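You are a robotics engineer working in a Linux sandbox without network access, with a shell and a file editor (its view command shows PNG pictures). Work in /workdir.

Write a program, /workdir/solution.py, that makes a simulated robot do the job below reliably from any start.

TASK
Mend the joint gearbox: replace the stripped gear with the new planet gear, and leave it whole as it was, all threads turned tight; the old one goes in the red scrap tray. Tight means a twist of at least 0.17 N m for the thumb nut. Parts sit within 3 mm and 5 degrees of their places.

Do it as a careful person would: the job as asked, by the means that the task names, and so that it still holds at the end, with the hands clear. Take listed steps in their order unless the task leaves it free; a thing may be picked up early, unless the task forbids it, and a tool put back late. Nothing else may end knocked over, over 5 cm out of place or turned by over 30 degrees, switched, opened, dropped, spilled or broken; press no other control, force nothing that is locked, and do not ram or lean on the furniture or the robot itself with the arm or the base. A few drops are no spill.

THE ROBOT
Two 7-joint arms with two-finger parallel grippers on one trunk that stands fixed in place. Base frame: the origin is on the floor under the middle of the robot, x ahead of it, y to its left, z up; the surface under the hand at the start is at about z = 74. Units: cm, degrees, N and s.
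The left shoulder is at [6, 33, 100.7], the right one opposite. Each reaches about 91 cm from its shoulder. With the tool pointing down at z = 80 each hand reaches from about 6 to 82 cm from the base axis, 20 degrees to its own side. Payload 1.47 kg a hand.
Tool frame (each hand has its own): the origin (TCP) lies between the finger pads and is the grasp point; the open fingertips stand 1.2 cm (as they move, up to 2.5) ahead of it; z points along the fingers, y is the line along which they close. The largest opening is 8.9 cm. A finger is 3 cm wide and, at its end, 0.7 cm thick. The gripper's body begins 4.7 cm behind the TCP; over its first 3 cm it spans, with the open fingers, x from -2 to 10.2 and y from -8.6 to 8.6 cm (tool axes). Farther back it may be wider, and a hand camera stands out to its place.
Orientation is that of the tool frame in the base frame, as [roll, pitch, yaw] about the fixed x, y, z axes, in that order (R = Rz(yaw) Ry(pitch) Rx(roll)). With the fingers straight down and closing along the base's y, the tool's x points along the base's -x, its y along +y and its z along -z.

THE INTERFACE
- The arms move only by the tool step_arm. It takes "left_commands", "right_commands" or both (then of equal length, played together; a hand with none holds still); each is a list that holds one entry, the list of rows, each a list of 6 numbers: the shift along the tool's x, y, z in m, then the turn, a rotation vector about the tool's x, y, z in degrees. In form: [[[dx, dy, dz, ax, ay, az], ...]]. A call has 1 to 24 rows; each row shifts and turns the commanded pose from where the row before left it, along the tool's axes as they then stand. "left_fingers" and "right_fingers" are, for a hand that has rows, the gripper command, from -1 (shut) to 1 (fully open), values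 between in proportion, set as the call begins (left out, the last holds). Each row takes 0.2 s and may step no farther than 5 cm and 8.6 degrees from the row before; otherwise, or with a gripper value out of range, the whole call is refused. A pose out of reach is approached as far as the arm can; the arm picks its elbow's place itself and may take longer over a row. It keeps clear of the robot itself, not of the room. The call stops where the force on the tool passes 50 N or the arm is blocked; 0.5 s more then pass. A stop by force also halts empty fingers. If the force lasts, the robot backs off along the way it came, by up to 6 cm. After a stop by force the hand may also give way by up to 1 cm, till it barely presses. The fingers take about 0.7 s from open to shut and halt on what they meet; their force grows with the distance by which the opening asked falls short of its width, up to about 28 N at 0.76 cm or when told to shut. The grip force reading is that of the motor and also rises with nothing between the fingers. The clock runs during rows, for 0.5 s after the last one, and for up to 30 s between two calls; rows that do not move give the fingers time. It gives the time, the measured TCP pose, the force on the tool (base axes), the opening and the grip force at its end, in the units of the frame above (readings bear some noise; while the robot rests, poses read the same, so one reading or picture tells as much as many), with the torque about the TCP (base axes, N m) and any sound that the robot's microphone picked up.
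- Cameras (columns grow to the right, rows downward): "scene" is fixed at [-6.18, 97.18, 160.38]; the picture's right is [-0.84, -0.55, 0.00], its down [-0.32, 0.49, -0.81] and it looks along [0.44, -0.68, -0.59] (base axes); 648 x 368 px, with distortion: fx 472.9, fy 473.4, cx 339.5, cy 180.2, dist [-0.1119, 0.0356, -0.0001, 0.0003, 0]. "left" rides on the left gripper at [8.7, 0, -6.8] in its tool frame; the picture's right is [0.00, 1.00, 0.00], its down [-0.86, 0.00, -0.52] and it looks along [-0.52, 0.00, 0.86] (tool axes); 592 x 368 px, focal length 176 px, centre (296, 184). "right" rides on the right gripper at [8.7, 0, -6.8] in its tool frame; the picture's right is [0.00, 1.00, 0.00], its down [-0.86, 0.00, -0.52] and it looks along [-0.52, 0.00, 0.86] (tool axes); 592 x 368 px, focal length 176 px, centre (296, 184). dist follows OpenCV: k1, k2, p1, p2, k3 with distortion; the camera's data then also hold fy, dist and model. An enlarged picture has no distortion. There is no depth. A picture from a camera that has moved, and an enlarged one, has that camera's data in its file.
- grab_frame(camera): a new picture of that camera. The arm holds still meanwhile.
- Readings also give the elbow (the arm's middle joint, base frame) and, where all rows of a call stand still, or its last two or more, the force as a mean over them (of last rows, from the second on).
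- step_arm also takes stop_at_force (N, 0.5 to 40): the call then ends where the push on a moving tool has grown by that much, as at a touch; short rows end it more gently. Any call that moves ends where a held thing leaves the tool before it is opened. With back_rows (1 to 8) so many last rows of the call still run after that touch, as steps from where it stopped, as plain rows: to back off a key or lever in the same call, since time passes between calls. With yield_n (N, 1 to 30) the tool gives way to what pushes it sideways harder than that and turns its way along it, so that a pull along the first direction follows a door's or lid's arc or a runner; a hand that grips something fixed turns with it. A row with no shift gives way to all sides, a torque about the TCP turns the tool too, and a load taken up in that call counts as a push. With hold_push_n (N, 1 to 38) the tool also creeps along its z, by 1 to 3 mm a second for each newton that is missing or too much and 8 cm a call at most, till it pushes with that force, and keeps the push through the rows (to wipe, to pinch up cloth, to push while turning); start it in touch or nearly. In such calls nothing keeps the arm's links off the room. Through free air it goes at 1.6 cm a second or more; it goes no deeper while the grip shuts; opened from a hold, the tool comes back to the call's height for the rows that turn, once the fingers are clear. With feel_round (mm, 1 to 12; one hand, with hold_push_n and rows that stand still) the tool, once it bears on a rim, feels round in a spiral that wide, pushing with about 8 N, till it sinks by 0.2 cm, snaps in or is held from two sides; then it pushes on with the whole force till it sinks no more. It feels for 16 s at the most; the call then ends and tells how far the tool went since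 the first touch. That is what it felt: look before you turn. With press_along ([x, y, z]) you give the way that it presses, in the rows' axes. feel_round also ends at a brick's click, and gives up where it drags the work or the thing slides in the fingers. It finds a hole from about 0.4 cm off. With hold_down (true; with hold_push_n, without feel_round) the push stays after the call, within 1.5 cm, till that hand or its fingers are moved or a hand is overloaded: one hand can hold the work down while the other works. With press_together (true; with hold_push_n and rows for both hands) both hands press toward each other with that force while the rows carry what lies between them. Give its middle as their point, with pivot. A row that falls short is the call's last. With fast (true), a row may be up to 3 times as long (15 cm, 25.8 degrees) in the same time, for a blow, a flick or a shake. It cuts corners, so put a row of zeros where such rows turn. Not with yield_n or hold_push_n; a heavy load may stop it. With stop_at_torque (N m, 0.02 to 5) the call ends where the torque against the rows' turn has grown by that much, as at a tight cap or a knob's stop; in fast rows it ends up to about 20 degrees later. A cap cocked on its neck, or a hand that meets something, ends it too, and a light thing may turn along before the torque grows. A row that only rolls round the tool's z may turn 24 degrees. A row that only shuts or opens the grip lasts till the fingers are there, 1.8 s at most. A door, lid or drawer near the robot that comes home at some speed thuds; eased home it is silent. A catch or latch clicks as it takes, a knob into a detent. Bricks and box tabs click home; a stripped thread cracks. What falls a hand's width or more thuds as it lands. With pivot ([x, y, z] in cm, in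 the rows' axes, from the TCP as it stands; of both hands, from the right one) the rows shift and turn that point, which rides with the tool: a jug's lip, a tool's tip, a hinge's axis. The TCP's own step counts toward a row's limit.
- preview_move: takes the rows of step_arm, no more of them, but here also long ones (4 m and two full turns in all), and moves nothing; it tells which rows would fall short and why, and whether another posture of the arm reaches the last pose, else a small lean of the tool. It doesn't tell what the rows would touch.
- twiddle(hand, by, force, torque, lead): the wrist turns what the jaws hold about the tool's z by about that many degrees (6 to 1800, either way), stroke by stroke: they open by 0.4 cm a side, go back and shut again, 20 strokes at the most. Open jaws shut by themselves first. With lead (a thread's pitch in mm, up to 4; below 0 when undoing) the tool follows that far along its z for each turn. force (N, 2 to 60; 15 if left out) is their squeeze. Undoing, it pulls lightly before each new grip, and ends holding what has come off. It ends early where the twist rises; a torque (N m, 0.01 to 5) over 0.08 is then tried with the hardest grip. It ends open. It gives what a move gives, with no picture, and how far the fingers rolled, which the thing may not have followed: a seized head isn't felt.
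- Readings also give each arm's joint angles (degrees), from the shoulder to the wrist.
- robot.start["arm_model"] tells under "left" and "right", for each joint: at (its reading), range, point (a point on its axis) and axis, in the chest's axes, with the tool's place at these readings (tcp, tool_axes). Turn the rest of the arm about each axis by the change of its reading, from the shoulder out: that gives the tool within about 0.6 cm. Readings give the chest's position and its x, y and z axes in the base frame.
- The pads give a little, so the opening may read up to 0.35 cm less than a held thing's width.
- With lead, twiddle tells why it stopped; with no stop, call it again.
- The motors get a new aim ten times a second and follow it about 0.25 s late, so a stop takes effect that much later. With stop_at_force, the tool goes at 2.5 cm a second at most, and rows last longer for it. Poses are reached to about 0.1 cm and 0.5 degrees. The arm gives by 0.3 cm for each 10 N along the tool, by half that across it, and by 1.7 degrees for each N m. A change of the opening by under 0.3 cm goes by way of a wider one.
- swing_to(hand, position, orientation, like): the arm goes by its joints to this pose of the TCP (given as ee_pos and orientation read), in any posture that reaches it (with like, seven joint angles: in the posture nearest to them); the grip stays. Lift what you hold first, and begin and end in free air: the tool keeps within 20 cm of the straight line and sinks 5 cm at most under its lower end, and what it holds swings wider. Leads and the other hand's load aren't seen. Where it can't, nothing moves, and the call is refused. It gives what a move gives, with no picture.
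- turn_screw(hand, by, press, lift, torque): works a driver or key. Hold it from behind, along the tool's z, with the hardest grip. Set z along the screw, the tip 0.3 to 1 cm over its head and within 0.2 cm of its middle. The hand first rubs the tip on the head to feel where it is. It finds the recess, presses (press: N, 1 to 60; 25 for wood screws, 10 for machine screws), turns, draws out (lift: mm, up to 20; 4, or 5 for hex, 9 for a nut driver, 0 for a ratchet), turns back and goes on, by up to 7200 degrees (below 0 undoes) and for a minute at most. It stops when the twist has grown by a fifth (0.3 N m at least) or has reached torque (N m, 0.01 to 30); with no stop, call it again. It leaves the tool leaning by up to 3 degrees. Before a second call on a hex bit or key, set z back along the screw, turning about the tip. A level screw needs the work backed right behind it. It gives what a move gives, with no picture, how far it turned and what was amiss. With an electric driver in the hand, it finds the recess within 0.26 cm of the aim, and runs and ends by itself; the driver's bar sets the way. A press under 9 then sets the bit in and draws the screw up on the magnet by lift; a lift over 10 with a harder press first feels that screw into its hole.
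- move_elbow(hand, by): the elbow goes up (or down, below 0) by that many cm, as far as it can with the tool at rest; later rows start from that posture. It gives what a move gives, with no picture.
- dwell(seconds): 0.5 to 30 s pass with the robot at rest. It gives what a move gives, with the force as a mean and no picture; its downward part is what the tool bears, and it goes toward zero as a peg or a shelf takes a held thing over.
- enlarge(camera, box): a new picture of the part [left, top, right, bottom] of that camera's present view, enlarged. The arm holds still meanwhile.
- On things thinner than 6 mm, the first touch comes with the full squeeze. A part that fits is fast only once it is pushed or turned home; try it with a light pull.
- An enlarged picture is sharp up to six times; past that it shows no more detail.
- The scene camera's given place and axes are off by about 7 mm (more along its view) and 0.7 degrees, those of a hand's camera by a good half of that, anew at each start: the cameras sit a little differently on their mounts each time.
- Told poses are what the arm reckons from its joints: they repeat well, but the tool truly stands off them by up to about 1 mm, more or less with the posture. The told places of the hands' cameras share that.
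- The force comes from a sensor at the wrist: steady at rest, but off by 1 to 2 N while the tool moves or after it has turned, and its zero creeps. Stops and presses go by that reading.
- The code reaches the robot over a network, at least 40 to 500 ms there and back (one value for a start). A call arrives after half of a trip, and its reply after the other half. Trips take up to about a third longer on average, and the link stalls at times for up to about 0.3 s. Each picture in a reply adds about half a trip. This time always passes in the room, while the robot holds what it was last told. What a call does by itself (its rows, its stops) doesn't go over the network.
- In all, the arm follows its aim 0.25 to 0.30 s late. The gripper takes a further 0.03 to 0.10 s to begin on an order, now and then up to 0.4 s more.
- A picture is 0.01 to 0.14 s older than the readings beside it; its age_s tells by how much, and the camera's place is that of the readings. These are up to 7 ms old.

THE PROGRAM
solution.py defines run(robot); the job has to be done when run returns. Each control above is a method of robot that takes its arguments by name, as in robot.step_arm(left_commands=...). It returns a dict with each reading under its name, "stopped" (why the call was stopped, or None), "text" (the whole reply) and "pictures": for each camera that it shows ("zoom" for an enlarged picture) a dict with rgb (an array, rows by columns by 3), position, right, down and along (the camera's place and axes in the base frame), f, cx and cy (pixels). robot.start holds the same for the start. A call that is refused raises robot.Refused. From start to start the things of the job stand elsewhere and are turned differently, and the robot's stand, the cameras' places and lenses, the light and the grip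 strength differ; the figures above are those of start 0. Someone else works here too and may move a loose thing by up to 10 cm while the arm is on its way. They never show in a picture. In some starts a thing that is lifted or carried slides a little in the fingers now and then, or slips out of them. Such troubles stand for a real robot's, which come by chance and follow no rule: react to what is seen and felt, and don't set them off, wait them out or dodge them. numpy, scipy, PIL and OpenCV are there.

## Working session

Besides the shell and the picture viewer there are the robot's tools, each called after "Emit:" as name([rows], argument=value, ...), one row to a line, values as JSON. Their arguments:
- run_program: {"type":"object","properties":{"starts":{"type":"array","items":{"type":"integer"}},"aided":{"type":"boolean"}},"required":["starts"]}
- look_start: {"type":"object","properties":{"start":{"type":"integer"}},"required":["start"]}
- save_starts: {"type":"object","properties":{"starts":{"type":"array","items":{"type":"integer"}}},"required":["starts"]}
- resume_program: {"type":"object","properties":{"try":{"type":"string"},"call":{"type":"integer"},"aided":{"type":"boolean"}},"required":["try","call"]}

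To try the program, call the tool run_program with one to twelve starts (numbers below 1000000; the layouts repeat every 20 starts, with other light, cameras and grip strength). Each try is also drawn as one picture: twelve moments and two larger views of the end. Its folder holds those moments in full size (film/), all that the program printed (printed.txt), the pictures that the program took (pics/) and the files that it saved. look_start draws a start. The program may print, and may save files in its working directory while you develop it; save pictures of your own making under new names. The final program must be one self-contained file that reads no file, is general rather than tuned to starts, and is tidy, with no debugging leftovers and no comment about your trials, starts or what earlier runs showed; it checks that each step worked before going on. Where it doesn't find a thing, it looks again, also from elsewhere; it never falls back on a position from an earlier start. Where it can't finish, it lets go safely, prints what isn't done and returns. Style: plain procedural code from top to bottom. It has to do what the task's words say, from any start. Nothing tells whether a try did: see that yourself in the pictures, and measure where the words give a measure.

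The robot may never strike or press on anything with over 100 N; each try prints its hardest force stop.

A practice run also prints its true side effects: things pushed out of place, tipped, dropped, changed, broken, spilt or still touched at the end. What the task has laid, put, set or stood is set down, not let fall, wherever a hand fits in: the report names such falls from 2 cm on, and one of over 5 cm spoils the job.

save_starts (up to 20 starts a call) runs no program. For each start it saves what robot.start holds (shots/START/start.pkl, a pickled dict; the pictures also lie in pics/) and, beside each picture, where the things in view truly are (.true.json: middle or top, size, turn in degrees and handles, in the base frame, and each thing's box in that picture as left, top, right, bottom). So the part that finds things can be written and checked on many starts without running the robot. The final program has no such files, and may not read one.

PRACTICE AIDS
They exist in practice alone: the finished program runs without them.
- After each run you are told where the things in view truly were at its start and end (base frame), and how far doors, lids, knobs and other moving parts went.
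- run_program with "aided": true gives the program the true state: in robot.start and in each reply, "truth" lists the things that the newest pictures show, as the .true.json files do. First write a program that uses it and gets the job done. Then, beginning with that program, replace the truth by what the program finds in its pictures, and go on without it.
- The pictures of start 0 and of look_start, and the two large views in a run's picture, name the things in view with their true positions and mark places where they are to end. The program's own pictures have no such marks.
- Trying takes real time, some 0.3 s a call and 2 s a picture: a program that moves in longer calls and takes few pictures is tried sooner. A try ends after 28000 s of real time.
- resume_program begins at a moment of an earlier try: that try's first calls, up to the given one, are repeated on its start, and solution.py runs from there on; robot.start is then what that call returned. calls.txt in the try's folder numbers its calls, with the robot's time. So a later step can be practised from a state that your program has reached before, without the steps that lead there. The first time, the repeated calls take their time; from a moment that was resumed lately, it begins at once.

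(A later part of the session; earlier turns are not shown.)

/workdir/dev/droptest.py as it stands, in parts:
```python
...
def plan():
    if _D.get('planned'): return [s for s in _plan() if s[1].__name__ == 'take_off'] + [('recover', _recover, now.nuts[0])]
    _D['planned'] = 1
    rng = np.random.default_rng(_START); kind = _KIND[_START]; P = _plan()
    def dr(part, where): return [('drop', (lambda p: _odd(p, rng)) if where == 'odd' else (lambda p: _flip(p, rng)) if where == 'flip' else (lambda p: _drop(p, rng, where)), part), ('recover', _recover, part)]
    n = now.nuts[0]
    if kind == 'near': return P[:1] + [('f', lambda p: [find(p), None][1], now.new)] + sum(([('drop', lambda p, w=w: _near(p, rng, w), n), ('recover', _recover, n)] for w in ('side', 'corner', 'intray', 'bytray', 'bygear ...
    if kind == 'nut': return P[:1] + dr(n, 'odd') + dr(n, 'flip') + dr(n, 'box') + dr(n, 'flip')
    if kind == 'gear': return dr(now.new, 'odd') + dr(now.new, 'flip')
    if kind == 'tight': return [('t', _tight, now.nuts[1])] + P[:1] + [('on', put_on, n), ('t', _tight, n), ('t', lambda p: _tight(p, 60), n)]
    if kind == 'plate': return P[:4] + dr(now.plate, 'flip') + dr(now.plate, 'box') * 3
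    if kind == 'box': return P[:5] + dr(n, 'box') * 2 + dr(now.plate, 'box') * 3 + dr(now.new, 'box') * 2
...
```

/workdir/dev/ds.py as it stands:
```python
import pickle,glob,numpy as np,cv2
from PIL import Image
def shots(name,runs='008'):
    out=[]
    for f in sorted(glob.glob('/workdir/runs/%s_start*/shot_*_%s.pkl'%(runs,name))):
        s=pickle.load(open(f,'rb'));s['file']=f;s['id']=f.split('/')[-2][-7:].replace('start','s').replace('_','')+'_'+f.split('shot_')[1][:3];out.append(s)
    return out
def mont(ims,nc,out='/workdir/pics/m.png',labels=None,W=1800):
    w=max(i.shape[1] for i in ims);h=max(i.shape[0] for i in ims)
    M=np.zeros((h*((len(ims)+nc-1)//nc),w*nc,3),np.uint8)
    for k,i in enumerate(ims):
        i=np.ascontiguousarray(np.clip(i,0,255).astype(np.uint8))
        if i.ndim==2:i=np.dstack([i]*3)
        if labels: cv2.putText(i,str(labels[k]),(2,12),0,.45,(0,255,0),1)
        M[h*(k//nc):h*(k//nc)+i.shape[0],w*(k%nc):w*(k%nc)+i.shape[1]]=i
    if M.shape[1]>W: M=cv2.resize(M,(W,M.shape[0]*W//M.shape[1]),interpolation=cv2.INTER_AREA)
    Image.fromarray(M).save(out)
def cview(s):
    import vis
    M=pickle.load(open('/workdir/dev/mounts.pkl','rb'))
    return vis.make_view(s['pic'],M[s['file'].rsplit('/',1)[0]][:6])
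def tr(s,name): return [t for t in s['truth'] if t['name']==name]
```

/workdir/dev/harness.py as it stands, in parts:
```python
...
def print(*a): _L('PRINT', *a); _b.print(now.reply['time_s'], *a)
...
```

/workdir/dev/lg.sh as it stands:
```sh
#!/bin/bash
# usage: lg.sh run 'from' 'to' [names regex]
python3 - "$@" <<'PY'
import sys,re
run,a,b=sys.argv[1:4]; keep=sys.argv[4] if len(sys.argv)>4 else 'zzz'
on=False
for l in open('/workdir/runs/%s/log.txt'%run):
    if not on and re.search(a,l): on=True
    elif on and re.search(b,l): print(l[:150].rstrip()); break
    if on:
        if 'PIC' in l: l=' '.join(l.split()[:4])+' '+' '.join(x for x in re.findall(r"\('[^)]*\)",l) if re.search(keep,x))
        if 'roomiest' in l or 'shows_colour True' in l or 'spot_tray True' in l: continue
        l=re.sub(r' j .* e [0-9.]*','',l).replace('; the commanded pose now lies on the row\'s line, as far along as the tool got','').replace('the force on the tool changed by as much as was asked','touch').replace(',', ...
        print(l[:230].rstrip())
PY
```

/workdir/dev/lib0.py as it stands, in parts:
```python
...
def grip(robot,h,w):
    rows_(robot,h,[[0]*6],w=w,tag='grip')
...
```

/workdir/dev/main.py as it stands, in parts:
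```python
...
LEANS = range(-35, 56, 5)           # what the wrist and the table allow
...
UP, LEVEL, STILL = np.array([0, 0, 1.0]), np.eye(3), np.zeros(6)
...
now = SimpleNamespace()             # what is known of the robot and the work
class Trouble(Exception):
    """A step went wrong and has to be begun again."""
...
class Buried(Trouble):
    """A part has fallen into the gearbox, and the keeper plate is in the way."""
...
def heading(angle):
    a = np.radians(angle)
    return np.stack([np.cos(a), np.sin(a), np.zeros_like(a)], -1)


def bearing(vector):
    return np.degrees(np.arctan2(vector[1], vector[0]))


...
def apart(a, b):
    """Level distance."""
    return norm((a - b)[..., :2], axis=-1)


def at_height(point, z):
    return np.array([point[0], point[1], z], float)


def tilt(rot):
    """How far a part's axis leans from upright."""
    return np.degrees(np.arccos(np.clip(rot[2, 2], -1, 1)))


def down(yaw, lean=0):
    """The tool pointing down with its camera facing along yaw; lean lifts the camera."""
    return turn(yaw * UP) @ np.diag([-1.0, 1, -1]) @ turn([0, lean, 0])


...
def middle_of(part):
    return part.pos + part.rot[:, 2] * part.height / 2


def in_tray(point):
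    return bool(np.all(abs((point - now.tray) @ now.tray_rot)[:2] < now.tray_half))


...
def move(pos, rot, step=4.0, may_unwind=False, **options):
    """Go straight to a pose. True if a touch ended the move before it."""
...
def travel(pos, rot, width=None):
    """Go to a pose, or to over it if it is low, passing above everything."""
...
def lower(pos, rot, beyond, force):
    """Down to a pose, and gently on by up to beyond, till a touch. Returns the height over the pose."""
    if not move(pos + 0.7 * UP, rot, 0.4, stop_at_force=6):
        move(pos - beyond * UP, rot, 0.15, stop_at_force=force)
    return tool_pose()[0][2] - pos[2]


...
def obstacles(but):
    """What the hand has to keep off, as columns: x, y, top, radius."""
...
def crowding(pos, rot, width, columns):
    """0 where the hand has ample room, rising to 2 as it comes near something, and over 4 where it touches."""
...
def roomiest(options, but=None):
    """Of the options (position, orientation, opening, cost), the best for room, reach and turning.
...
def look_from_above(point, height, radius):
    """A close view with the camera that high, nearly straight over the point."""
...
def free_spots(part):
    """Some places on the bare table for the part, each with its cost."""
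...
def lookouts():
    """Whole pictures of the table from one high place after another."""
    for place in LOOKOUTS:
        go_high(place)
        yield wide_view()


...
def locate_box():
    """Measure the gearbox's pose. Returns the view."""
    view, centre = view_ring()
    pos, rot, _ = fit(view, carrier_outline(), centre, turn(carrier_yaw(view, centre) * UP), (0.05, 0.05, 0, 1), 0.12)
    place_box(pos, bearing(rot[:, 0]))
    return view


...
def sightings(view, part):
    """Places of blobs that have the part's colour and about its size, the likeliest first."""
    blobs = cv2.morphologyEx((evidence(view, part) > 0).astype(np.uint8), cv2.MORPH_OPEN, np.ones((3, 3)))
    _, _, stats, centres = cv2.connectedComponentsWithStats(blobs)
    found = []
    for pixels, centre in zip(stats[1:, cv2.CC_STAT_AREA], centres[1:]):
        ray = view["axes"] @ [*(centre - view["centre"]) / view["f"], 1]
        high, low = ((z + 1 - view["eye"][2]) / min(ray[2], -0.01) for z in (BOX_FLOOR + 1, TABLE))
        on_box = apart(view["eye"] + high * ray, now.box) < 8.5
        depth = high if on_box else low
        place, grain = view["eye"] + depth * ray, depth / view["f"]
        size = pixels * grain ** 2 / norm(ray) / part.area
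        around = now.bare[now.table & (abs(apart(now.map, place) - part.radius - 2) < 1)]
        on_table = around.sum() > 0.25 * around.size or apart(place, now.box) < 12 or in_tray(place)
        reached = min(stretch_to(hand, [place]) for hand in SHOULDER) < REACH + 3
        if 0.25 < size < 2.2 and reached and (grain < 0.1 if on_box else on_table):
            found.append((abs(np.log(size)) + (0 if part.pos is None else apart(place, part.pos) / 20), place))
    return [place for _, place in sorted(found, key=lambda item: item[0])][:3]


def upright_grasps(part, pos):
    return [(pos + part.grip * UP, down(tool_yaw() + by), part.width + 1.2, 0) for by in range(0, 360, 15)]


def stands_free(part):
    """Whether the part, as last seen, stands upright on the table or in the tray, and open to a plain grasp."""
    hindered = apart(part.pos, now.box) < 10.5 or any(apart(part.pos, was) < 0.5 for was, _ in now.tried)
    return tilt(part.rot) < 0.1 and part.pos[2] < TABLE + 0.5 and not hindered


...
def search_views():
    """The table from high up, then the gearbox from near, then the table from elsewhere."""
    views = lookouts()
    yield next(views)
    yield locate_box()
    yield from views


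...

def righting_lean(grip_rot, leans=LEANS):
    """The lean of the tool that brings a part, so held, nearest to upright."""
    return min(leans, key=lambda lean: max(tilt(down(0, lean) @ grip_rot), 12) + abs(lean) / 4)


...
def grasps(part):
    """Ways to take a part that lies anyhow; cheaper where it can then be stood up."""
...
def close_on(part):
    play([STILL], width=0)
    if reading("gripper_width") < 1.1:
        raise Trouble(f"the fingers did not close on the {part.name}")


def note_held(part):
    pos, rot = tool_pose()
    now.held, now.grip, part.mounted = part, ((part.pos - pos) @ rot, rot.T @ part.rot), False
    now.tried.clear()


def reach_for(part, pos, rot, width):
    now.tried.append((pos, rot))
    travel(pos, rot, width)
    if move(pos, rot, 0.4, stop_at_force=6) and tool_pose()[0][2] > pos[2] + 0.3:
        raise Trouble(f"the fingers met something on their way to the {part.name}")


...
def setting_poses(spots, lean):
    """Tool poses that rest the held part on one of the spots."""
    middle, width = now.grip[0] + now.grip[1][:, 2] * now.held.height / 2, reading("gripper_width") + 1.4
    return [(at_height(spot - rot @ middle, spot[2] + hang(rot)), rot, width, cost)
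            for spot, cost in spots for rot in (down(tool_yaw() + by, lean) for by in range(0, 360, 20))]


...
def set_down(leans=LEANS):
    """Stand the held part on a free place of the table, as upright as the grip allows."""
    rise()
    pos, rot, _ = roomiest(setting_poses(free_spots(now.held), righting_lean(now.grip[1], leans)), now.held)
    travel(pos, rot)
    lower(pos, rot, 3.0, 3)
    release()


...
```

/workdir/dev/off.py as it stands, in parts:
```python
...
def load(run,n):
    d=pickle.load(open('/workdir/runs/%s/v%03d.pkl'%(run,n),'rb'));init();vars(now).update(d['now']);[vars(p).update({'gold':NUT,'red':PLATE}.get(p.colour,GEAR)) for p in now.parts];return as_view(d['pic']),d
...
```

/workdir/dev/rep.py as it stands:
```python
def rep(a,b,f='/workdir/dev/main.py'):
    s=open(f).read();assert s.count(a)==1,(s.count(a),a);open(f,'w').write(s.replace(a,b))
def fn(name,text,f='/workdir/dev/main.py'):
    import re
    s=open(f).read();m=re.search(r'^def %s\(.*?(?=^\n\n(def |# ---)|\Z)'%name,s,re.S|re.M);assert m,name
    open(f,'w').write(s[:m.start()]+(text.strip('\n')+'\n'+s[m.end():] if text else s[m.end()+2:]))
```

```bash
cd /workdir/dev && cp main.py main_020.py && python3 - <<'E'
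from rep import *
rep("""        on_table = around.sum() > 0.25 * around.size or apart(place, now.box) < 12 or in_tray(place)
""","""        on_table = around.sum() > 0.25 * around.size or apart(place, now.box) < 13 or apart(place, now.tray) < 10
""")
rep('''    """The table from high up, then the gearbox from near, then the table from elsewhere."""
    views = lookouts()
    yield next(views)
    yield locate_box()
''','''    """The table from high up, then the gearbox and the tray from near, then the table from elsewhere."""
    views = lookouts()
    yield next(views)
    yield locate_box()
    yield look_from_above(now.tray, 22, 12)
''')
rep('''def righting_lean(grip_rot, leans=LEANS):
    """The lean of the tool that brings a part, so held, nearest to upright."""
    return min(leans, key=lambda lean: max(tilt(down(0, lean) @ grip_rot), 12) + abs(lean) / 4)
''','''def righting_lean(grip_rot, leans=LEANS, enough=12):
    """The lean of the tool that brings a part, so held, near enough to upright."""
    return min(leans, key=lambda lean: max(tilt(down(0, lean) @ grip_rot), enough) + abs(lean) / 4)
''')
rep('''    pos, rot, _ = roomiest(setting_poses(free_spots(now.held), righting_lean(now.grip[1], leans)), now.held)
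''','''    on_its_head = tilt(now.held.rot) > 155              # then it is laid on its side first
    lean = righting_lean(now.grip[1], leans, 106 if on_its_head else 12)
    pos, rot, _ = roomiest(setting_poses(free_spots(now.held), lean), now.held)
''')
fn('pick','''
def draw_inward(part):
    """Set the shut fingertips on a part in the tray, and draw it toward the tray's middle."""
    yaw = bearing(now.tray - part.pos)
    top = at_height(middle_of(part), part.pos[2] + (np.vstack(part.solid) @ part.rot[2]).max())
    pos, rot, _ = roomiest([(top + 1.1 * heading(yaw) + 2.5 * UP, down(yaw + by), 0, 0) for by in (0, 180)], part)
    travel(pos, rot, 0)
    height = lower(pos, rot, 0.8, 2)
    move(pos + height * UP + 2.5 * heading(yaw), rot, 0.3, stop_at_force=8)


def pick(part):
    plain = part.mounted or stands_free(part)
    grasp = roomiest(upright_grasps(part, part.pos) if plain else grasps(part), part)
    barred = not plain and crowding(*grasp, obstacles(part)) > 2
    if barred and now.plate.mounted and apart(part.pos, now.box) < 9:
        raise Buried(f"the keeper plate bars the way to the {part.name}")
    if barred and in_tray(part.pos):
        draw_inward(part)
        raise Trouble(f"the {part.name} had to be drawn away from the tray's wall")
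    reach_for(part, *grasp)
    close_on(part)
    note_held(part)
''')
E
grep -n "def stands_free" -A5 main.py; grep -n "pick\|PRINT\|DROP\|RECOV" ../runs/020_start100/log.txt | cut -c1-150 | sed -n 1,60p
```

```text
823:def stands_free(part):
824-    """Whether the part, as last seen, stands upright on the table or in the tray, and open to a plain grasp."""
825-    hindered = apart(part.pos, now.box) < 10.5 or any(apart(part.pos, was) < 0.5 for was, _ in now.tried)
826-    return tilt(part.rot) < 0.1 and part.pos[2] < TABLE + 0.5 and not hindered
827-
828-
172:>> pick first thumb nut t 159.2 call 82
178:<< pick None [35.09  0.87 74.  ]R(y0.0 t0.0)[0. 0. 1.]
189:DROP first thumb nut side
232:>> pick first thumb nut t 234.2 call 114
239:<< pick None [38.26  6.78 75.15]R(y-175.3 t89.1)[ 0.04 -1.    0.02]
262:>> pick first thumb nut t 286.2 call 129
268:<< pick None [48.26 -6.1  74.  ]R(y0.0 t0.0)[0. 0. 1.]
274:RECOVERED first thumb nut
275:PRINT recovered first thumb nut
292:>> pick first thumb nut t 304.8 call 139
298:<< pick None [48.31 -6.18 74.  ]R(y0.0 t0.0)[0. 0. 1.]
309:DROP first thumb nut corner
349:>> pick first thumb nut t 357.8 call 168
356:<< pick None [34.24  4.17 75.13]R(y11.1 t87.9)[ 0.22 -0.97  0.04]
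398:>> pick first thumb nut t 449.0 call 195
405:<< pick None [46.38 -6.4  75.12]R(y-145.0 t87.2)[ 0.51 -0.86  0.05]
427:>> pick first thumb nut t 498.5 call 209
433:<< pick None [46.1 -6.7 74. ]R(y0.0 t0.0)[0. 0. 1.]
439:RECOVERED first thumb nut
440:PRINT recovered first thumb nut
457:>> pick first thumb nut t 517.1 call 219
463:<< pick None [46.14 -6.74 74.  ]R(y0.0 t0.0)[0. 0. 1.]
474:DROP first thumb nut intray
556:>> pick first thumb nut t 617.4 call 269
560:PRINT Trying to recover: the fingers met something on their way to the first thumb nut.
601:>> pick first thumb nut t 676.3 call 291
605:PRINT Trying to recover: the fingers met something on their way to the first thumb nut.
646:>> pick first thumb nut t 746.0 call 313
650:PRINT Trying to recover: the fingers met something on their way to the first thumb nut.
691:>> pick first thumb nut t 805.6 call 335
695:PRINT Trying to recover: the fingers met something on their way to the first thumb nut.
736:>> pick first thumb nut t 864.0 call 357
740:PRINT Trying to recover: the fingers met something on their way to the first thumb nut.
782:>> pick first thumb nut t 928.9 call 380
786:PRINT Trying to recover: the fingers met something on their way to the first thumb nut.
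828:>> pick first thumb nut t 1001.4 call 403
832:PRINT Trying to recover: the fingers met something on their way to the first thumb nut.
873:>> pick first thumb nut t 1076.4 call 425
877:PRINT Trying to recover: the fingers met something on their way to the first thumb nut.
918:>> pick first thumb nut t 1140.8 call 447
922:PRINT Trying to recover: the fingers met something on their way to the first thumb nut.
963:>> pick first thumb nut t 1201.7 call 469
967:PRINT Trying to recover: the fingers met something on their way to the first thumb nut.
974:PRINT Not done: recover; drop; recover; drop; recover; drop; recover; drop; recover
```

```bash
cd /workdir/dev && python3 - <<'E'
from rep import *
rep("barred = not plain and crowding","barred = not part.mounted and crowding")
rep("('side', 'corner', 'intray', 'bytray', 'bygear', 'side', 'corner')","('intray', 'bytray', 'bygear', 'intray', 'side')",'droptest.py')
E
cat main.py harness.py droptest.py > ../solution.py
```

```text
(no output)
```

Emit:
run_program(starts=[100,102,104,107,108,114], aided=true)

```text
start 100: the program ran to its end; ended at 1679 s after 627 calls; force stops 0; side effects: none; picture: runs/021_start100/film.png
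truly, at the start (base frame, cm): joint motor middle [38.3, 16.9, 78.2], turned -92.0 degrees; ring gear middle [38.3, 16.9, 78.9], turned -2.0 degrees; sun gear middle [38.3, 16.9, 79.6], turned -92.0 degrees; planet gear middle [42.3, 16.7, 79.6], turned -2.0 degrees; planet gear middle [43.9, 1.0, 75.3], turned 56.0 degrees; planet gear middle [36.1, 13.4, 79.6], turned -122.0 degrees; keeper plate middle [39.3, 16.8, 81.9], turned -92.0 degrees; thumb nut middle [42.3, 16.7, 82.4], turned -92.0 degrees; thumb nut middle [36.4, 20.4, 82.4], turned -92.0 degrees; thumb nut middle [36.1, 13.4, 82.4], turned -92.0 degrees; stripped gear middle [36.4, 20.4, 79.6], turned 118.0 degrees; red scrap tray top [54.1, 11.7, 74.4], turned 91.0 degrees; scrap tray middle [54.1, 11.7, 75.5], turned 91.0 degrees; gearbox leaflet middle [73.2, 6.0, 87.3], turned -94.0 degrees; orange plug middle [39.4, -26.9, 74.7], turned 0.0 degrees; red plug middle [33.2, -26.9, 74.7], turned 0.0 degrees
truly, at the end (base frame, cm): joint motor middle [38.3, 16.9, 78.2], turned -92.0 degrees; ring gear middle [38.3, 16.9, 78.9], turned -2.0 degrees; sun gear middle [38.3, 16.9, 79.6], turned -92.0 degrees; planet gear middle [42.3, 16.7, 79.6], turned -2.0 degrees; planet gear middle [43.9, 1.0, 75.3], turned 56.0 degrees; planet gear middle [36.1, 13.4, 79.6], turned -122.0 degrees; keeper plate middle [39.3, 16.8, 81.9], turned -92.0 degrees; thumb nut middle [50.5, -3.2, 74.9], turned -38.0 degrees; thumb nut middle [36.4, 20.4, 82.4], turned -92.0 degrees; thumb nut middle [36.1, 13.4, 82.4], turned -92.0 degrees; stripped gear middle [36.4, 20.4, 79.6], turned 118.0 degrees; red scrap tray top [55.4, 11.9, 74.4], turned 89.0 degrees; red plug middle [33.2, -26.9, 74.7], turned 0.0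 degrees; black plug middle [27.0, -26.9, 74.6], turned 0.0 degrees; orange plug middle [39.4, -26.9, 74.7], turned 0.0 degrees
258.3 recovered first thumb nut
354.0 Trying to recover: the fingers met something on their way to the first thumb nut.
402.0 Trying to recover: the fingers met something on their way to the first thumb nut.
473.7 Trying to recover: the fingers met something on their way to the first thumb nut.
549.2 Trying to recover: the fingers met something on their way to the first thumb nut.
622.8 Trying to recover: the fingers met something on their way to the first thumb nut.
699.0 Trying to recover: the fingers met something on their way to the first thumb nut.
767.4 Trying to recover: the fingers met something on their way to the first thumb nut.
839.2 Trying to recover: the fingers met something on their way to the first thumb nut.
946.2 recovered first thumb nut
1086.1 recovered first thumb nut
1351.3 recovered first thumb nut
1464.1 Trying to recover: the fingers met something on their way to the first thumb nut.
1540.9 Trying to recover: the fingers met something on their way to the first thumb nut.
1663.2 recovered first thumb nut
1679.2 The gearbox is mended.

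start 102: the program ran to its end; ended at 1048 s after 353 calls; force stops 0; side effects: none; picture: runs/021_start102/film.png
truly, at the start (base frame, cm): joint motor middle [44.7, 2.2, 78.2], turned -107.0 degrees; ring gear middle [44.7, 2.2, 78.9], turned -17.0 degrees; sun gear middle [44.7, 2.2, 79.6], turned -107.0 degrees; planet gear middle [48.6, 1.0, 79.6], turned -17.0 degrees; planet gear middle [27.3, -10.0, 75.3], turned -16.0 degrees; planet gear middle [41.7, -0.5, 79.6], turned -137.0 degrees; keeper plate middle [45.7, 1.9, 81.9], turned -107.0 degrees; thumb nut middle [48.5, 1.0, 82.4], turned -107.0 degrees; thumb nut middle [43.8, 6.2, 82.4], turned -107.0 degrees; thumb nut middle [41.7, -0.5, 82.4], turned -107.0 degrees; stripped gear middle [43.8, 6.1, 79.6], turned 103.0 degrees; red scrap tray top [46.5, 20.5, 74.4], turned -90.0 degrees; scrap tray middle [46.5, 20.5, 75.5], turned -90.0 degrees; orange plug middle [39.4, -31.9, 74.7], turned 0.0 degrees; red plug middle [33.2, -31.9, 74.7], turned 0.0 degrees; black plug middle [27.0, -31.9, 74.6], turned 0.0 degrees
truly, at the end (base frame, cm): joint motor middle [44.7, 2.2, 78.2], turned -107.0 degrees; ring gear middle [44.7, 2.2, 78.9], turned -17.0 degrees; sun gear middle [44.7, 2.2, 79.6], turned -107.0 degrees; planet gear middle [48.6, 1.0, 79.6], turned -17.0 degrees; planet gear middle [27.3, -10.0, 75.3], turned -16.0 degrees; planet gear middle [41.7, -0.5, 79.6], turned -137.0 degrees; keeper plate middle [45.7, 1.9, 81.9], turned -107.0 degrees; thumb nut middle [53.0, 17.2, 75.6], turned -3.0 degrees; thumb nut middle [43.8, 6.2, 82.4], turned -107.0 degrees; thumb nut middle [41.7, -0.5, 82.4], turned -107.0 degrees; stripped gear middle [43.8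, 6.1, 79.6], turned 103.0 degrees; red scrap tray top [51.0, 19.5, 74.4], turned -88.0 degrees; red plug middle [33.2, -31.9, 74.7], turned 0.0 degrees; black plug middle [27.0, -31.9, 74.6], turned 0.0 degrees; orange plug middle [39.4, -31.9, 74.7], turned 0.0 degrees
336.5 Trying to recover: the fingers met something on their way to the first thumb nut.
411.3 Trying to recover: the fingers met something on their way to the first thumb nut.
484.9 Trying to recover: the fingers met something on their way to the first thumb nut.
579.5 Trying to recover: the fingers met something on their way to the first thumb nut.
649.3 Trying to recover: the fingers met something on their way to the first thumb nut.
731.0 Trying to recover: the fingers met something on their way to the first thumb nut.
808.6 Trying to recover: the fingers met something on their way to the first thumb nut.
887.5 Trying to recover: the fingers met something on their way to the first thumb nut.
968.3 Trying to recover: the fingers met something on their way to the first thumb nut.
1033.0 Trying to recover: the fingers met something on their way to the first thumb nut.
1047.3 Not done: recover; drop; recover; drop; recover; drop; recover; drop; recover

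start 104: the program ran to its end; ended at 983 s after 452 calls; force stops 0; side effects: none; picture: runs/021_start104/film.png
truly, at the start (base frame, cm): joint motor middle [41.2, -14.7, 78.2], turned -106.0 degrees; ring gear middle [41.2, -14.7, 78.9], turned -16.0 degrees; sun gear middle [41.2, -14.7, 79.6], turned -106.0 degrees; planet gear middle [45.1, -15.8, 79.6], turned -16.0 degrees; planet gear middle [56.3, -7.3, 75.3], turned -73.0 degrees; planet gear middle [38.2, -17.5, 79.6], turned -136.0 degrees; keeper plate middle [42.2, -15.0, 81.9], turned -106.0 degrees; thumb nut middle [45.1, -15.8, 82.4], turned -106.0 degrees; thumb nut middle [40.2, -10.8, 82.4], turned -106.0 degrees; thumb nut middle [38.3, -17.5, 82.4], turned -106.0 degrees; stripped gear middle [40.2, -10.9, 79.6], turned 104.0 degrees; red scrap tray top [56.5, 10.5, 74.4], turned -90.0 degrees; black plug middle [37.0, -41.9, 74.6], turned 0.0 degrees; red plug middle [43.2, -41.9, 74.7], turned 0.0 degrees; orange plug middle [49.4, -41.9, 74.7], turned 0.0 degrees; scrap tray middle [56.5, 10.5, 75.5], turned -90.0 degrees
truly, at the end (base frame, cm): joint motor middle [41.2, -14.7, 78.2], turned -106.0 degrees; ring gear middle [41.2, -14.8, 78.9], turned -16.0 degrees; sun gear middle [41.2, -14.7, 79.6], turned -106.0 degrees; planet gear middle [45.1, -15.8, 79.6], turned -16.0 degrees; planet gear middle [56.5, -7.8, 75.3], turned -71.0 degrees; planet gear middle [38.3, -17.5, 79.6], turned -136.0 degrees; keeper plate middle [42.2, -15.0, 81.9], turned -106.0 degrees; thumb nut middle [42.7, 9.9, 74.9], turned 154.0 degrees; thumb nut middle [40.2, -10.8, 82.4], turned -106.0 degrees; thumb nut middle [38.3, -17.5, 82.4], turned -106.0 degrees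; stripped gear middle [40.2, -10.9, 79.6], turned 104.0 degrees; red scrap tray top [56.5, 12.0, 74.4], turned -92.0 degrees; black plug middle [37.0, -41.9, 74.6], turned 0.0 degrees; red plug middle [43.2, -41.9, 74.7], turned 0.0 degrees; orange plug middle [49.4, -41.9, 74.7], turned 0.0 degrees
242.7 recovered first thumb nut
477.5 recovered first thumb nut
535.6 recovered first thumb nut
704.6 recovered first thumb nut
971.0 recovered first thumb nut
982.7 The gearbox is mended.

start 107: the program ran to its end; ended at 1826 s after 1217 calls; force stops 0; side effects: none; picture: runs/021_start107/film.png
truly, at the start (base frame, cm): joint motor middle [36.7, -10.0, 78.2], turned -132.0 degrees; ring gear middle [36.7, -10.0, 78.9], turned -42.0 degrees; sun gear middle [36.7, -10.0, 79.6], turned -132.0 degrees; planet gear middle [39.7, -12.7, 79.6], turned -42.0 degrees; planet gear middle [60.1, -15.6, 75.3], turned -107.0 degrees; planet gear middle [32.8, -11.3, 79.6], turned -162.0 degrees; keeper plate middle [37.5, -10.7, 81.9], turned -132.0 degrees; thumb nut middle [39.7, -12.7, 82.4], turned -132.0 degrees; thumb nut middle [37.6, -6.1, 82.4], turned -132.0 degrees; thumb nut middle [32.9, -11.3, 82.4], turned -132.0 degrees; stripped gear middle [37.6, -6.1, 79.6], turned 78.0 degrees; red scrap tray top [46.5, 10.5, 74.4], turned -90.0 degrees; scrap tray middle [46.5, 10.5, 75.5], turned -90.0 degrees; orange plug middle [39.4, -41.9, 74.7], turned 0.0 degrees; red plug middle [33.2, -41.9, 74.7], turned 0.0 degrees; gearbox leaflet middle [76.2, -4.8, 87.3], turned -89.0 degrees
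truly, at the end (base frame, cm): joint motor middle [36.7, -10.0, 78.2], turned -132.0 degrees; ring gear middle [36.7, -10.0, 78.9], turned -42.0 degrees; sun gear middle [36.7, -10.0, 79.6], turned -132.0 degrees; planet gear middle [39.7, -12.7, 79.6], turned -42.0 degrees; planet gear middle [60.1, -15.6, 75.3], turned -107.0 degrees; planet gear middle [32.8, -11.3, 79.6], turned -162.0 degrees; keeper plate middle [37.5, -10.7, 81.9], turned -132.0 degrees; thumb nut middle [43.0, 6.4, 75.5], turned 46.0 degrees; thumb nut middle [37.6, -6.1, 82.4], turned -132.0 degrees; thumb nut middle [32.9, -11.3, 82.4], turned -132.0 degrees; stripped gear middle [37.6, -6.1, 79.6], turned 78.0 degrees; red scrap tray top [46.5, 10.5, 74.4], turned -90.0 degrees; red plug middle [33.2, -41.9, 74.7], turned 0.0 degrees; black plug middle [27.0, -41.9, 74.6], turned 0.0 degrees; orange plug middle [39.4, -41.9, 74.7], turned 0.0 degrees
348.0 Trying to recover: the first thumb nut is not to be found.
509.2 Trying to recover: the first thumb nut is not to be found.
674.4 Trying to recover: the first thumb nut is not to be found.
837.9 Trying to recover: the first thumb nut is not to be found.
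1001.2 Trying to recover: the first thumb nut is not to be found.
1163.6 Trying to recover: the first thumb nut is not to be found.
1324.5 Trying to recover: the first thumb nut is not to be found.
1491.2 Trying to recover: the first thumb nut is not to be found.
1651.8 Trying to recover: the first thumb nut is not to be found.
1813.5 Trying to recover: the first thumb nut is not to be found.
1825.8 Not done: recover; drop; recover; drop; recover; drop; recover; drop; recover

start 108: the program ran to its end; ended at 1620 s after 602 calls; force stops 0; side effects: gb scrap was pushed out of place; picture: runs/021_start108/film.png
truly, at the start (base frame, cm): joint motor middle [51.6, -14.5, 78.2], turned -98.0 degrees; ring gear middle [51.6, -14.5, 78.9], turned -8.0 degrees; sun gear middle [51.6, -14.5, 79.6], turned -98.0 degrees; planet gear middle [55.6, -15.1, 79.6], turned -8.0 degrees; planet gear middle [32.8, -19.3, 75.3], turned 140.0 degrees; planet gear middle [49.1, -17.8, 79.6], turned -128.0 degrees; keeper plate middle [52.6, -14.7, 81.9], turned -98.0 degrees; thumb nut middle [55.6, -15.1, 82.4], turned -98.0 degrees; thumb nut middle [50.0, -10.8, 82.4], turned -98.0 degrees; thumb nut middle [49.1, -17.7, 82.4], turned -98.0 degrees; stripped gear middle [50.1, -10.9, 79.6], turned 112.0 degrees; red scrap tray top [31.4, -4.9, 74.4], turned -44.0 degrees; scrap tray middle [31.4, -4.9, 75.5], turned -44.0 degrees; gearbox leaflet middle [73.9, -6.3, 87.3], turned -92.0 degrees; orange plug middle [39.4, -41.9, 74.7], turned 0.0 degrees; red plug middle [33.2, -41.9, 74.7], turned 0.0 degrees
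truly, at the end (base frame, cm): joint motor middle [51.6, -14.5, 78.2], turned -98.0 degrees; ring gear middle [51.6, -14.5, 78.9], turned -8.0 degrees; sun gear middle [51.6, -14.5, 79.6], turned -98.0 degrees; planet gear middle [55.6, -15.1, 79.6], turned -8.0 degrees; planet gear middle [32.8, -19.3, 75.3], turned 140.0 degrees; planet gear middle [49.1, -17.8, 79.6], turned -128.0 degrees; keeper plate middle [52.6, -14.7, 81.9], turned -98.0 degrees; thumb nut middle [29.3, 8.6, 75.3], turned -107.0 degrees; thumb nut middle [50.0, -10.8, 82.4], turned -98.0 degrees; thumb nut middle [49.1, -17.7, 82.4], turned -98.0 degrees; stripped gear middle [50.0, -10.9, 79.6], turned 112.0 degrees; red scrap tray top [31.9, 3.9, 74.4], turned -25.0 degrees; red plug middle [33.2, -41.9, 74.7], turned 0.0 degrees; black plug middle [27.0, -41.9, 74.6], turned 0.0 degrees; orange plug middle [39.4, -41.9, 74.7], turned 0.0 degrees
251.1 Trying to recover: the fingers met something on their way to the first thumb nut.
341.2 Trying to recover: the fingers met something on their way to the first thumb nut.
397.7 Trying to recover: the fingers met something on their way to the first thumb nut.
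456.4 Trying to recover: the fingers met something on their way to the first thumb nut.
517.7 Trying to recover: the fingers met something on their way to the first thumb nut.
571.3 Trying to recover: the fingers met something on their way to the first thumb nut.
631.8 Trying to recover: the fingers met something on their way to the first thumb nut.
728.1 recovered first thumb nut
918.0 recovered first thumb nut
978.0 Trying to recover: the fingers met something on their way to the first thumb nut.
1069.2 recovered first thumb nut
1125.6 Trying to recover: the fingers met something on their way to the first thumb nut.
1175.7 Trying to recover: the fingers met something on their way to the first thumb nut.
1203.8 Trying to recover: the first thumb nut does not sit straight in the fingers.
1250.1 Trying to recover: the first thumb nut does not sit straight in the fingers.
1290.3 Trying to recover: the fingers met something on their way to the first thumb nut.
1385.6 Trying to recover: the first thumb nut does not sit straight in the fingers.
1425.5 Trying to recover: the fingers met something on their way to the first thumb nut.
1476.7 Trying to recover: the fingers met something on their way to the first thumb nut.
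1524.0 Trying to recover: the fingers met something on their way to the first thumb nut.
1607.5 Trying to recover: the first thumb nut does not sit straight in the fingers.
1610.4 Trying to take the hand away: the first thumb nut slipped out of the fingers.
1620.4 Not done: recover; drop; recover

start 114: the program ran to its end; ended at 1397 s after 521 calls; force stops 0; side effects: gb scrap was pushed out of place; picture: runs/021_start114/film.png
truly, at the start (base frame, cm): joint motor middle [32.7, -17.7, 78.2], turned -78.0 degrees; ring gear middle [32.7, -17.7, 78.9], turned 12.0 degrees; sun gear middle [32.7, -17.7, 79.6], turned -78.0 degrees; planet gear middle [36.6, -16.8, 79.6], turned 12.0 degrees; planet gear middle [54.1, -23.9, 75.3], turned -122.0 degrees; planet gear middle [31.4, -21.6, 79.6], turned -108.0 degrees; keeper plate middle [33.7, -17.5, 81.9], turned -78.0 degrees; thumb nut middle [36.6, -16.8, 82.4], turned -78.0 degrees; thumb nut middle [29.9, -14.7, 82.4], turned -78.0 degrees; thumb nut middle [31.5, -21.6, 82.4], turned -78.0 degrees; stripped gear middle [30.0, -14.8, 79.6], turned 132.0 degrees; red scrap tray top [50.9, -3.9, 74.4], turned 83.0 degrees; scrap tray middle [50.9, -3.9, 75.5], turned 83.0 degrees; gearbox leaflet middle [71.1, -1.0, 87.3], turned -89.0 degrees; orange plug middle [39.4, -36.9, 74.7], turned 0.0 degrees; red plug middle [33.2, -36.9, 74.7], turned 0.0 degrees
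truly, at the end (base frame, cm): joint motor middle [32.7, -17.7, 78.2], turned -78.0 degrees; ring gear middle [32.7, -17.7, 78.9], turned 12.0 degrees; sun gear middle [32.7, -17.7, 79.6], turned -78.0 degrees; planet gear middle [36.7, -16.8, 79.6], turned 12.0 degrees; planet gear middle [53.9, -24.7, 75.3], turned -126.0 degrees; planet gear middle [31.4, -21.6, 79.6], turned -108.0 degrees; keeper plate middle [33.7, -17.5, 81.9], turned -78.0 degrees; thumb nut middle [32.1, 10.8, 75.3], turned 103.0 degrees; thumb nut middle [29.9, -14.7, 82.4], turned -78.0 degrees; thumb nut middle [31.5, -21.6, 82.4], turned -78.0 degrees; stripped gear middle [30.0, -14.8, 79.6], turned 132.0 degrees; red scrap tray top [29.3, 6.3, 74.4], turned 90.0 degrees; red plug middle [33.2, -36.9, 74.7], turned 0.0 degrees; black plug middle [27.0, -36.9, 74.6], turned 0.0 degrees; orange plug middle [39.4, -36.9, 74.7], turned 0.0 degrees
267.8 recovered first thumb nut
361.2 Trying to recover: the fingers met something on their way to the first thumb nut.
431.8 Trying to recover: the fingers met something on their way to the first thumb nut.
494.9 Trying to recover: the fingers met something on their way to the first thumb nut.
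709.3 recovered first thumb nut
857.9 recovered first thumb nut
910.7 Trying to recover: the fingers met something on their way to the first thumb nut.
959.4 Trying to recover: the fingers met something on their way to the first thumb nut.
1014.1 Trying to recover: the fingers met something on their way to the first thumb nut.
1067.3 Trying to recover: the fingers met something on their way to the first thumb nut.
1160.3 Trying to recover: the first thumb nut does not sit straight in the fingers.
1201.2 Trying to recover: the first thumb nut does not sit straight in the fingers.
1236.0 Trying to recover: the fingers met something on their way to the first thumb nut.
1304.4 Trying to recover: the first thumb nut does not sit straight in the fingers.
1342.5 Trying to recover: the fingers met something on their way to the first thumb nut.
1368.2 Trying to recover: the first thumb nut does not sit straight in the fingers.
1397.2 Not done: recover; drop; recover
```

```bash
cd /workdir/dev && for s in 100 114 108; do echo == $s; grep -n "^>> pick\|^<< pick\|PRINT\|DROP\|< lies_near True\|< stands_near True" ../runs/021_start$s/log.txt | sed 's/first thumb nut//; s/Trying to recover: //' | cut -c1-110 | grep -v "^[0-9]*:<< pick" | sed -n '6,50p'; done
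```

```text
== 100
260:<<< stands_near True [54.49 13.09 74.4 ]R(y0.0 t0.0)[0. 0. 1.]
262:>> pick  t 247.9 call 124
275:PRINT recovered 
290:<<< stands_near True [54.6  13.03 74.4 ]R(y0.0 t0.0)[0. 0. 1.]
292:>> pick  t 268.3 call 134
309:DROP  bytray
347:<<< lies_near True [54.67  3.82 75.19]R(y31.9 t87.6)[-0.28  0.96  0.04]
349:>> pick  t 319.9 call 163
353:PRINT the fingers met something on their way to the .
392:<<< lies_near True [54.71  3.81 75.14]R(y-177.1 t88.4)[-0.29  0.96  0.03]
394:>> pick  t 380.6 call 185
398:PRINT the fingers met something on their way to the .
437:<<< lies_near True [54.61  3.72 75.17]R(y-175.1 t87.4)[-0.18  0.98  0.04]
439:>> pick  t 430.5 call 207
444:PRINT the fingers met something on their way to the .
483:<<< lies_near True [54.62  3.7  75.13]R(y171.5 t87.5)[-0.17  0.99  0.04]
485:>> pick  t 504.2 call 230
490:PRINT the fingers met something on their way to the .
529:<<< lies_near True [54.6   3.69 75.19]R(y-174.0 t88.0)[-0.18  0.98  0.03]
531:>> pick  t 580.5 call 253
536:PRINT the fingers met something on their way to the .
575:<<< lies_near True [54.61  3.72 75.18]R(y-168.0 t87.2)[-0.18  0.98  0.05]
577:>> pick  t 654.1 call 276
582:PRINT the fingers met something on their way to the .
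621:<<< lies_near True [54.61  3.72 75.13]R(y24.0 t86.6)[-0.19  0.98  0.06]
623:>> pick  t 730.3 call 299
628:PRINT the fingers met something on their way to the .
667:<<< lies_near True [54.63  3.72 75.11]R(y-172.3 t86.4)[-0.19  0.98  0.06]
669:>> pick  t 797.2 call 322
674:PRINT the fingers met something on their way to the .
713:<<< lies_near True [54.62  3.72 75.12]R(y18.5 t86.6)[-0.18  0.98  0.06]
715:>> pick  t 870.9 call 345
742:<<< stands_near True [39.4  -5.57 74.  ]R(y0.0 t0.0)[0. 0. 1.]
744:>> pick  t 936.7 call 359
757:PRINT recovered 
772:<<< stands_near True [39.41 -5.53 74.  ]R(y0.0 t0.0)[0. 0. 1.]
774:>> pick  t 955.0 call 369
792:DROP  bygear
830:<<< lies_near True [47.77  2.15 74.72]R(y111.4 t63.0)[0.33 0.83 0.45]
832:>> pick  t 1012.5 call 399
858:<<< stands_near True [52.22 -2.84 74.  ]R(y0.0 t0.0)[0. 0. 1.]
860:>> pick  t 1076.2 call 412
873:PRINT recovered 
888:<<< stands_near True [52.27 -2.89 74.  ]R(y0.0 t0.0)[0. 0. 1.]
890:>> pick  t 1094.9 call 422
== 114
227:<<< lies_near True [46.42 -5.49 75.46]R(y-70.3 t81.9)[0.98 0.15 0.14]
229:>> pick  t 212.8 call 111
255:<<< stands_near True [39.01  2.89 74.  ]R(y0.0 t0.0)[0. 0. 1.]
257:>> pick  t 258.5 call 124
270:PRINT recovered 
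285:<<< stands_near True [39.01  2.83 74.  ]R(y0.0 t0.0)[0. 0. 1.]
287:>> pick  t 276.2 call 134
304:DROP  bytray
342:<<< lies_near True [43.26 -9.55 75.92]R(y95.7 t173.4)[ 0.1  -0.05 -0.99]
344:>> pick  t 327.4 call 163
348:PRINT the fingers met something on their way to the .
387:<<< lies_near True [43.26 -9.59 75.91]R(y161.9 t174.1)[ 0.09 -0.05 -0.99]
389:>> pick  t 391.0 call 185
393:PRINT the fingers met something on their way to the .
432:<<< lies_near True [43.28 -9.58 75.9 ]R(y35.1 t174.9)[ 0.07 -0.05 -1.  ]
434:>> pick  t 461.2 call 207
439:PRINT the fingers met something on their way to the .
478:<<< lies_near True [43.28 -9.63 75.89]R(y-18.6 t175.0)[ 0.09 -0.01 -1.  ]
480:>> pick  t 524.6 call 230
525:<<< lies_near True [43.16  7.52 75.8 ]R(y0.0 t180.0)[ 0. -0. -1.]
527:>> pick  t 594.6 call 255
574:<<< lies_near True [44.65  8.31 74.68]R(y-84.9 t60.6)[-0.85 -0.2   0.49]
576:>> pick  t 655.5 call 282
603:<<< stands_near True [44.07  8.44 74.  ]R(y0.0 t0.0)[0. 0. 1.]
605:>> pick  t 700.2 call 296
618:PRINT recovered 
633:<<< stands_near True [44.07  8.35 74.  ]R(y0.0 t0.0)[0. 0. 1.]
635:>> pick  t 717.7 call 306
652:DROP  bygear
690:<<< lies_near True [ 55.15 -20.19  74.69]R(y-107.3 t61.7)[ 0.24 -0.85  0.47]
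692:>> pick  t 775.2 call 335
719:<<< stands_near True [45.6   8.21 74.  ]R(y0.0 t0.0)[0. 0. 1.]
721:>> pick  t 848.0 call 349
734:PRINT recovered 
749:<<< stands_near True [45.67  8.21 74.  ]R(y0.0 t0.0)[0. 0. 1.]
751:>> pick  t 866.2 call 359
768:DROP  intray
786:<<< stands_near True [53.8  -0.21 74.4 ]R(y0.0 t0.0)[0. 0. 1.]
788:>> pick  t 904.0 call 375
792:PRINT the fingers met something on their way to the .
811:<<< stands_near True [53.93 -0.16 74.4 ]R(y0.0 t0.0)[0. 0. 1.]
813:>> pick  t 923.0 call 384
817:PRINT the fingers met something on their way to the .
837:<<< stands_near True [54.12  0.03 74.4 ]R(y0.0 t0.0)[0. 0. 1.]
839:>> pick  t 977.6 call 394
== 108
227:<<< lies_near True [26.38 -2.7  75.34]R(y-71.0 t71.1)[ 0.94 -0.1   0.32]
229:>> pick  t 221.0 call 111
234:PRINT the fingers met something on their way to the .
320:<<< lies_near True [26.43 -2.7  75.33]R(y-38.6 t69.8)[ 0.93 -0.1   0.35]
322:>> pick  t 320.1 call 158
326:PRINT the fingers met something on their way to the .
365:<<< lies_near True [26.25 -2.46 75.41]R(y84.9 t69.1)[ 0.93 -0.1   0.36]
367:>> pick  t 375.1 call 180
371:PRINT the fingers met something on their way to the .
410:<<< lies_near True [26.08 -2.24 75.41]R(y-1.2 t73.0)[ 0.95 -0.14  0.29]
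412:>> pick  t 431.3 call 202
416:PRINT the fingers met something on their way to the .
455:<<< lies_near True [25.97 -2.05 75.39]R(y-36.9 t70.7)[ 0.93 -0.13  0.33]
457:>> pick  t 488.7 call 224
462:PRINT the fingers met something on their way to the .
501:<<< lies_near True [25.84 -1.96 75.4 ]R(y-86.5 t72.1)[ 0.94 -0.16  0.31]
503:>> pick  t 549.3 call 247
507:PRINT the fingers met something on their way to the .
546:<<< lies_near True [25.74 -1.71 75.42]R(y-39.4 t73.4)[ 0.94 -0.2   0.29]
548:>> pick  t 603.8 call 269
553:PRINT the fingers met something on their way to the .
592:<<< lies_near True [25.68 -1.54 75.4 ]R(y66.3 t73.5)[ 0.94 -0.2   0.28]
594:>> pick  t 666.6 call 292
620:<<< stands_near True [37.18  6.03 74.  ]R(y0.0 t0.0)[0. 0. 1.]
622:>> pick  t 718.5 call 305
635:PRINT recovered 
650:<<< stands_near True [37.15  5.99 74.  ]R(y0.0 t0.0)[0. 0. 1.]
652:>> pick  t 736.8 call 315
669:DROP  bytray
707:<<< lies_near True [21.63 -9.81 75.8 ]R(y0.0 t180.0)[ 0. -0. -1.]
709:>> pick  t 786.4 call 344
755:<<< lies_near True [34.45  6.71 74.74]R(y90.4 t64.4)[0.29 0.85 0.43]
757:>> pick  t 864.7 call 370
783:<<< stands_near True [48.76  8.45 74.  ]R(y0.0 t0.0)[0. 0. 1.]
785:>> pick  t 908.3 call 383
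798:PRINT recovered 
813:<<< stands_near True [48.78  8.49 74.  ]R(y0.0 t0.0)[0. 0. 1.]
815:>> pick  t 927.2 call 393
833:DROP  bygear
851:<<< stands_near True [ 33.97 -23.07  74.  ]R(y0.0 t0.0)[0. 0. 1.]
853:>> pick  t 969.2 call 410
858:PRINT the fingers met something on their way to the .
878:<<< stands_near True [ 33.96 -22.97  74.  ]R(y0.0 t0.0)[0. 0. 1.]
880:>> pick  t 997.2 call 421
906:<<< stands_near True [ 40.07 -26.45  74.  ]R(y0.0 t0.0)[0. 0. 1.]
```

```bash
cd /workdir/dev && cat > t9.py <<'E'
from off import *
v,d=load('021_start114',30)
for t in d['truth']:
    if 'tray' in t['name']: print(t)
print(now.tray,bearing(now.tray_rot[:,0]),now.tray_half)
E
python3 t9.py; sed -n '768,1100p' ../runs/021_start114/log.txt | grep -n "PIC\|^>> pick\|PRINT" | cut -c1-60 | sed -n 1,14p; ./lg.sh 021_start100 'DROP.*bytray' 'PRINT' 'scrap|thumb.*7[45]\.' | tail -12
```

```text
{'name': 'red scrap tray', 'top': [49.9, -4.0, 74.4], 'size': [11.2, 9.2], 'yaw': 77.0}
{'name': 'scrap tray', 'centre': [49.9, -4.0, 75.5], 'size': [12.0, 10.0, 3.0], 'yaw': 77.0, 'tilt': 0, 'foot_top_z': [74.0, 77.0]}
[49.3  -3.89 74.4 ] 77.19573211669923 [5.8 4.8]
7:  PIC 94 call 373 ('joint', [32.7, -17.7, 78.2], -78.0, 0)
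15:  PIC 95 call 375 ('joint', [32.7, -17.7, 78.2], -78.0, 0
21:>> pick first thumb nut t 904.0 call 375
25:PRINT Trying to recover: the fingers met something on the
32:  PIC 96 call 382 ('joint', [32.7, -17.7, 78.2], -78.0, 0
40:  PIC 97 call 384 ('joint', [32.7, -17.7, 78.2], -78.0, 0
46:>> pick first thumb nut t 923.0 call 384
50:PRINT Trying to recover: the fingers met something on the
57:  PIC 98 call 391 ('joint', [32.7, -17.7, 78.2], -78.0, 0
66:  PIC 99 call 394 ('joint', [32.7, -17.7, 78.2], -78.0, 0
72:>> pick first thumb nut t 977.6 call 394
76:PRINT Trying to recover: the fingers met something on the
83:  PIC 100 call 401 ('joint', [32.7, -17.7, 78.2], -78.0, 
91:  PIC 101 call 403 ('joint', [32.7, -17.7, 78.2], -78.0, 
 M 158 316.1 l step [59.2 6.82 88.47] [179.8 0.0 -159.9] F [-0.2 -0.3 0.2] Mz 0.0 w 8.88
PIC 41 call 159 (thumb [54.2 4.7 75.2] 16.0 90) (scrap [54.2 11.9 75.5] 90.0 0)
 M 160 318.1 l step [59.79 -3.5 88.67] [179.9 0.1 -159.7] F [-0.3 0.0 0.5] Mz 0.0 w 8.88
PIC 42 call 161 (thumb [54.2 4.7 75.2] 16.0 90) (scrap [54.2 11.9 75.5] 90.0 0)
 M 162 319.9 l step [50.71 3.71 88.62] [-180.0 0.1 -159.6] F [-0.2 -0.1 -0.1] Mz 0.02 w 8.88
PIC 43 call 163 (thumb [54.2 4.7 75.2] 16.0 90) (scrap [54.2 11.9 75.5] 90.0 0)
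 lies_near True [54.67 3.82 75.19]R(y31.9 t87.6)[-0.28 0.96 0.04]
 find False [54.67 3.82 75.19]R(y31.9 t87.6)[-0.28 0.96 0.04]
>> pick first thumb nut t 319.9 call 163
 M 164 348.9 l step [53.76 5.26 87.11] [-179.9 0.3 150.7] F [-0.4 -0.1 -0.3] Mz -0.01 w 3.75
 M 165 354.0 l step [53.77 5.11 79.45] [179.9 0.2 151.1] F [-0.2 -0.4 1.0] Mz -0.01 w 3.75 stopped in row 22 (left hand): touch
PRINT Trying to recover: the fingers met something on their way to the first thumb nut.
```

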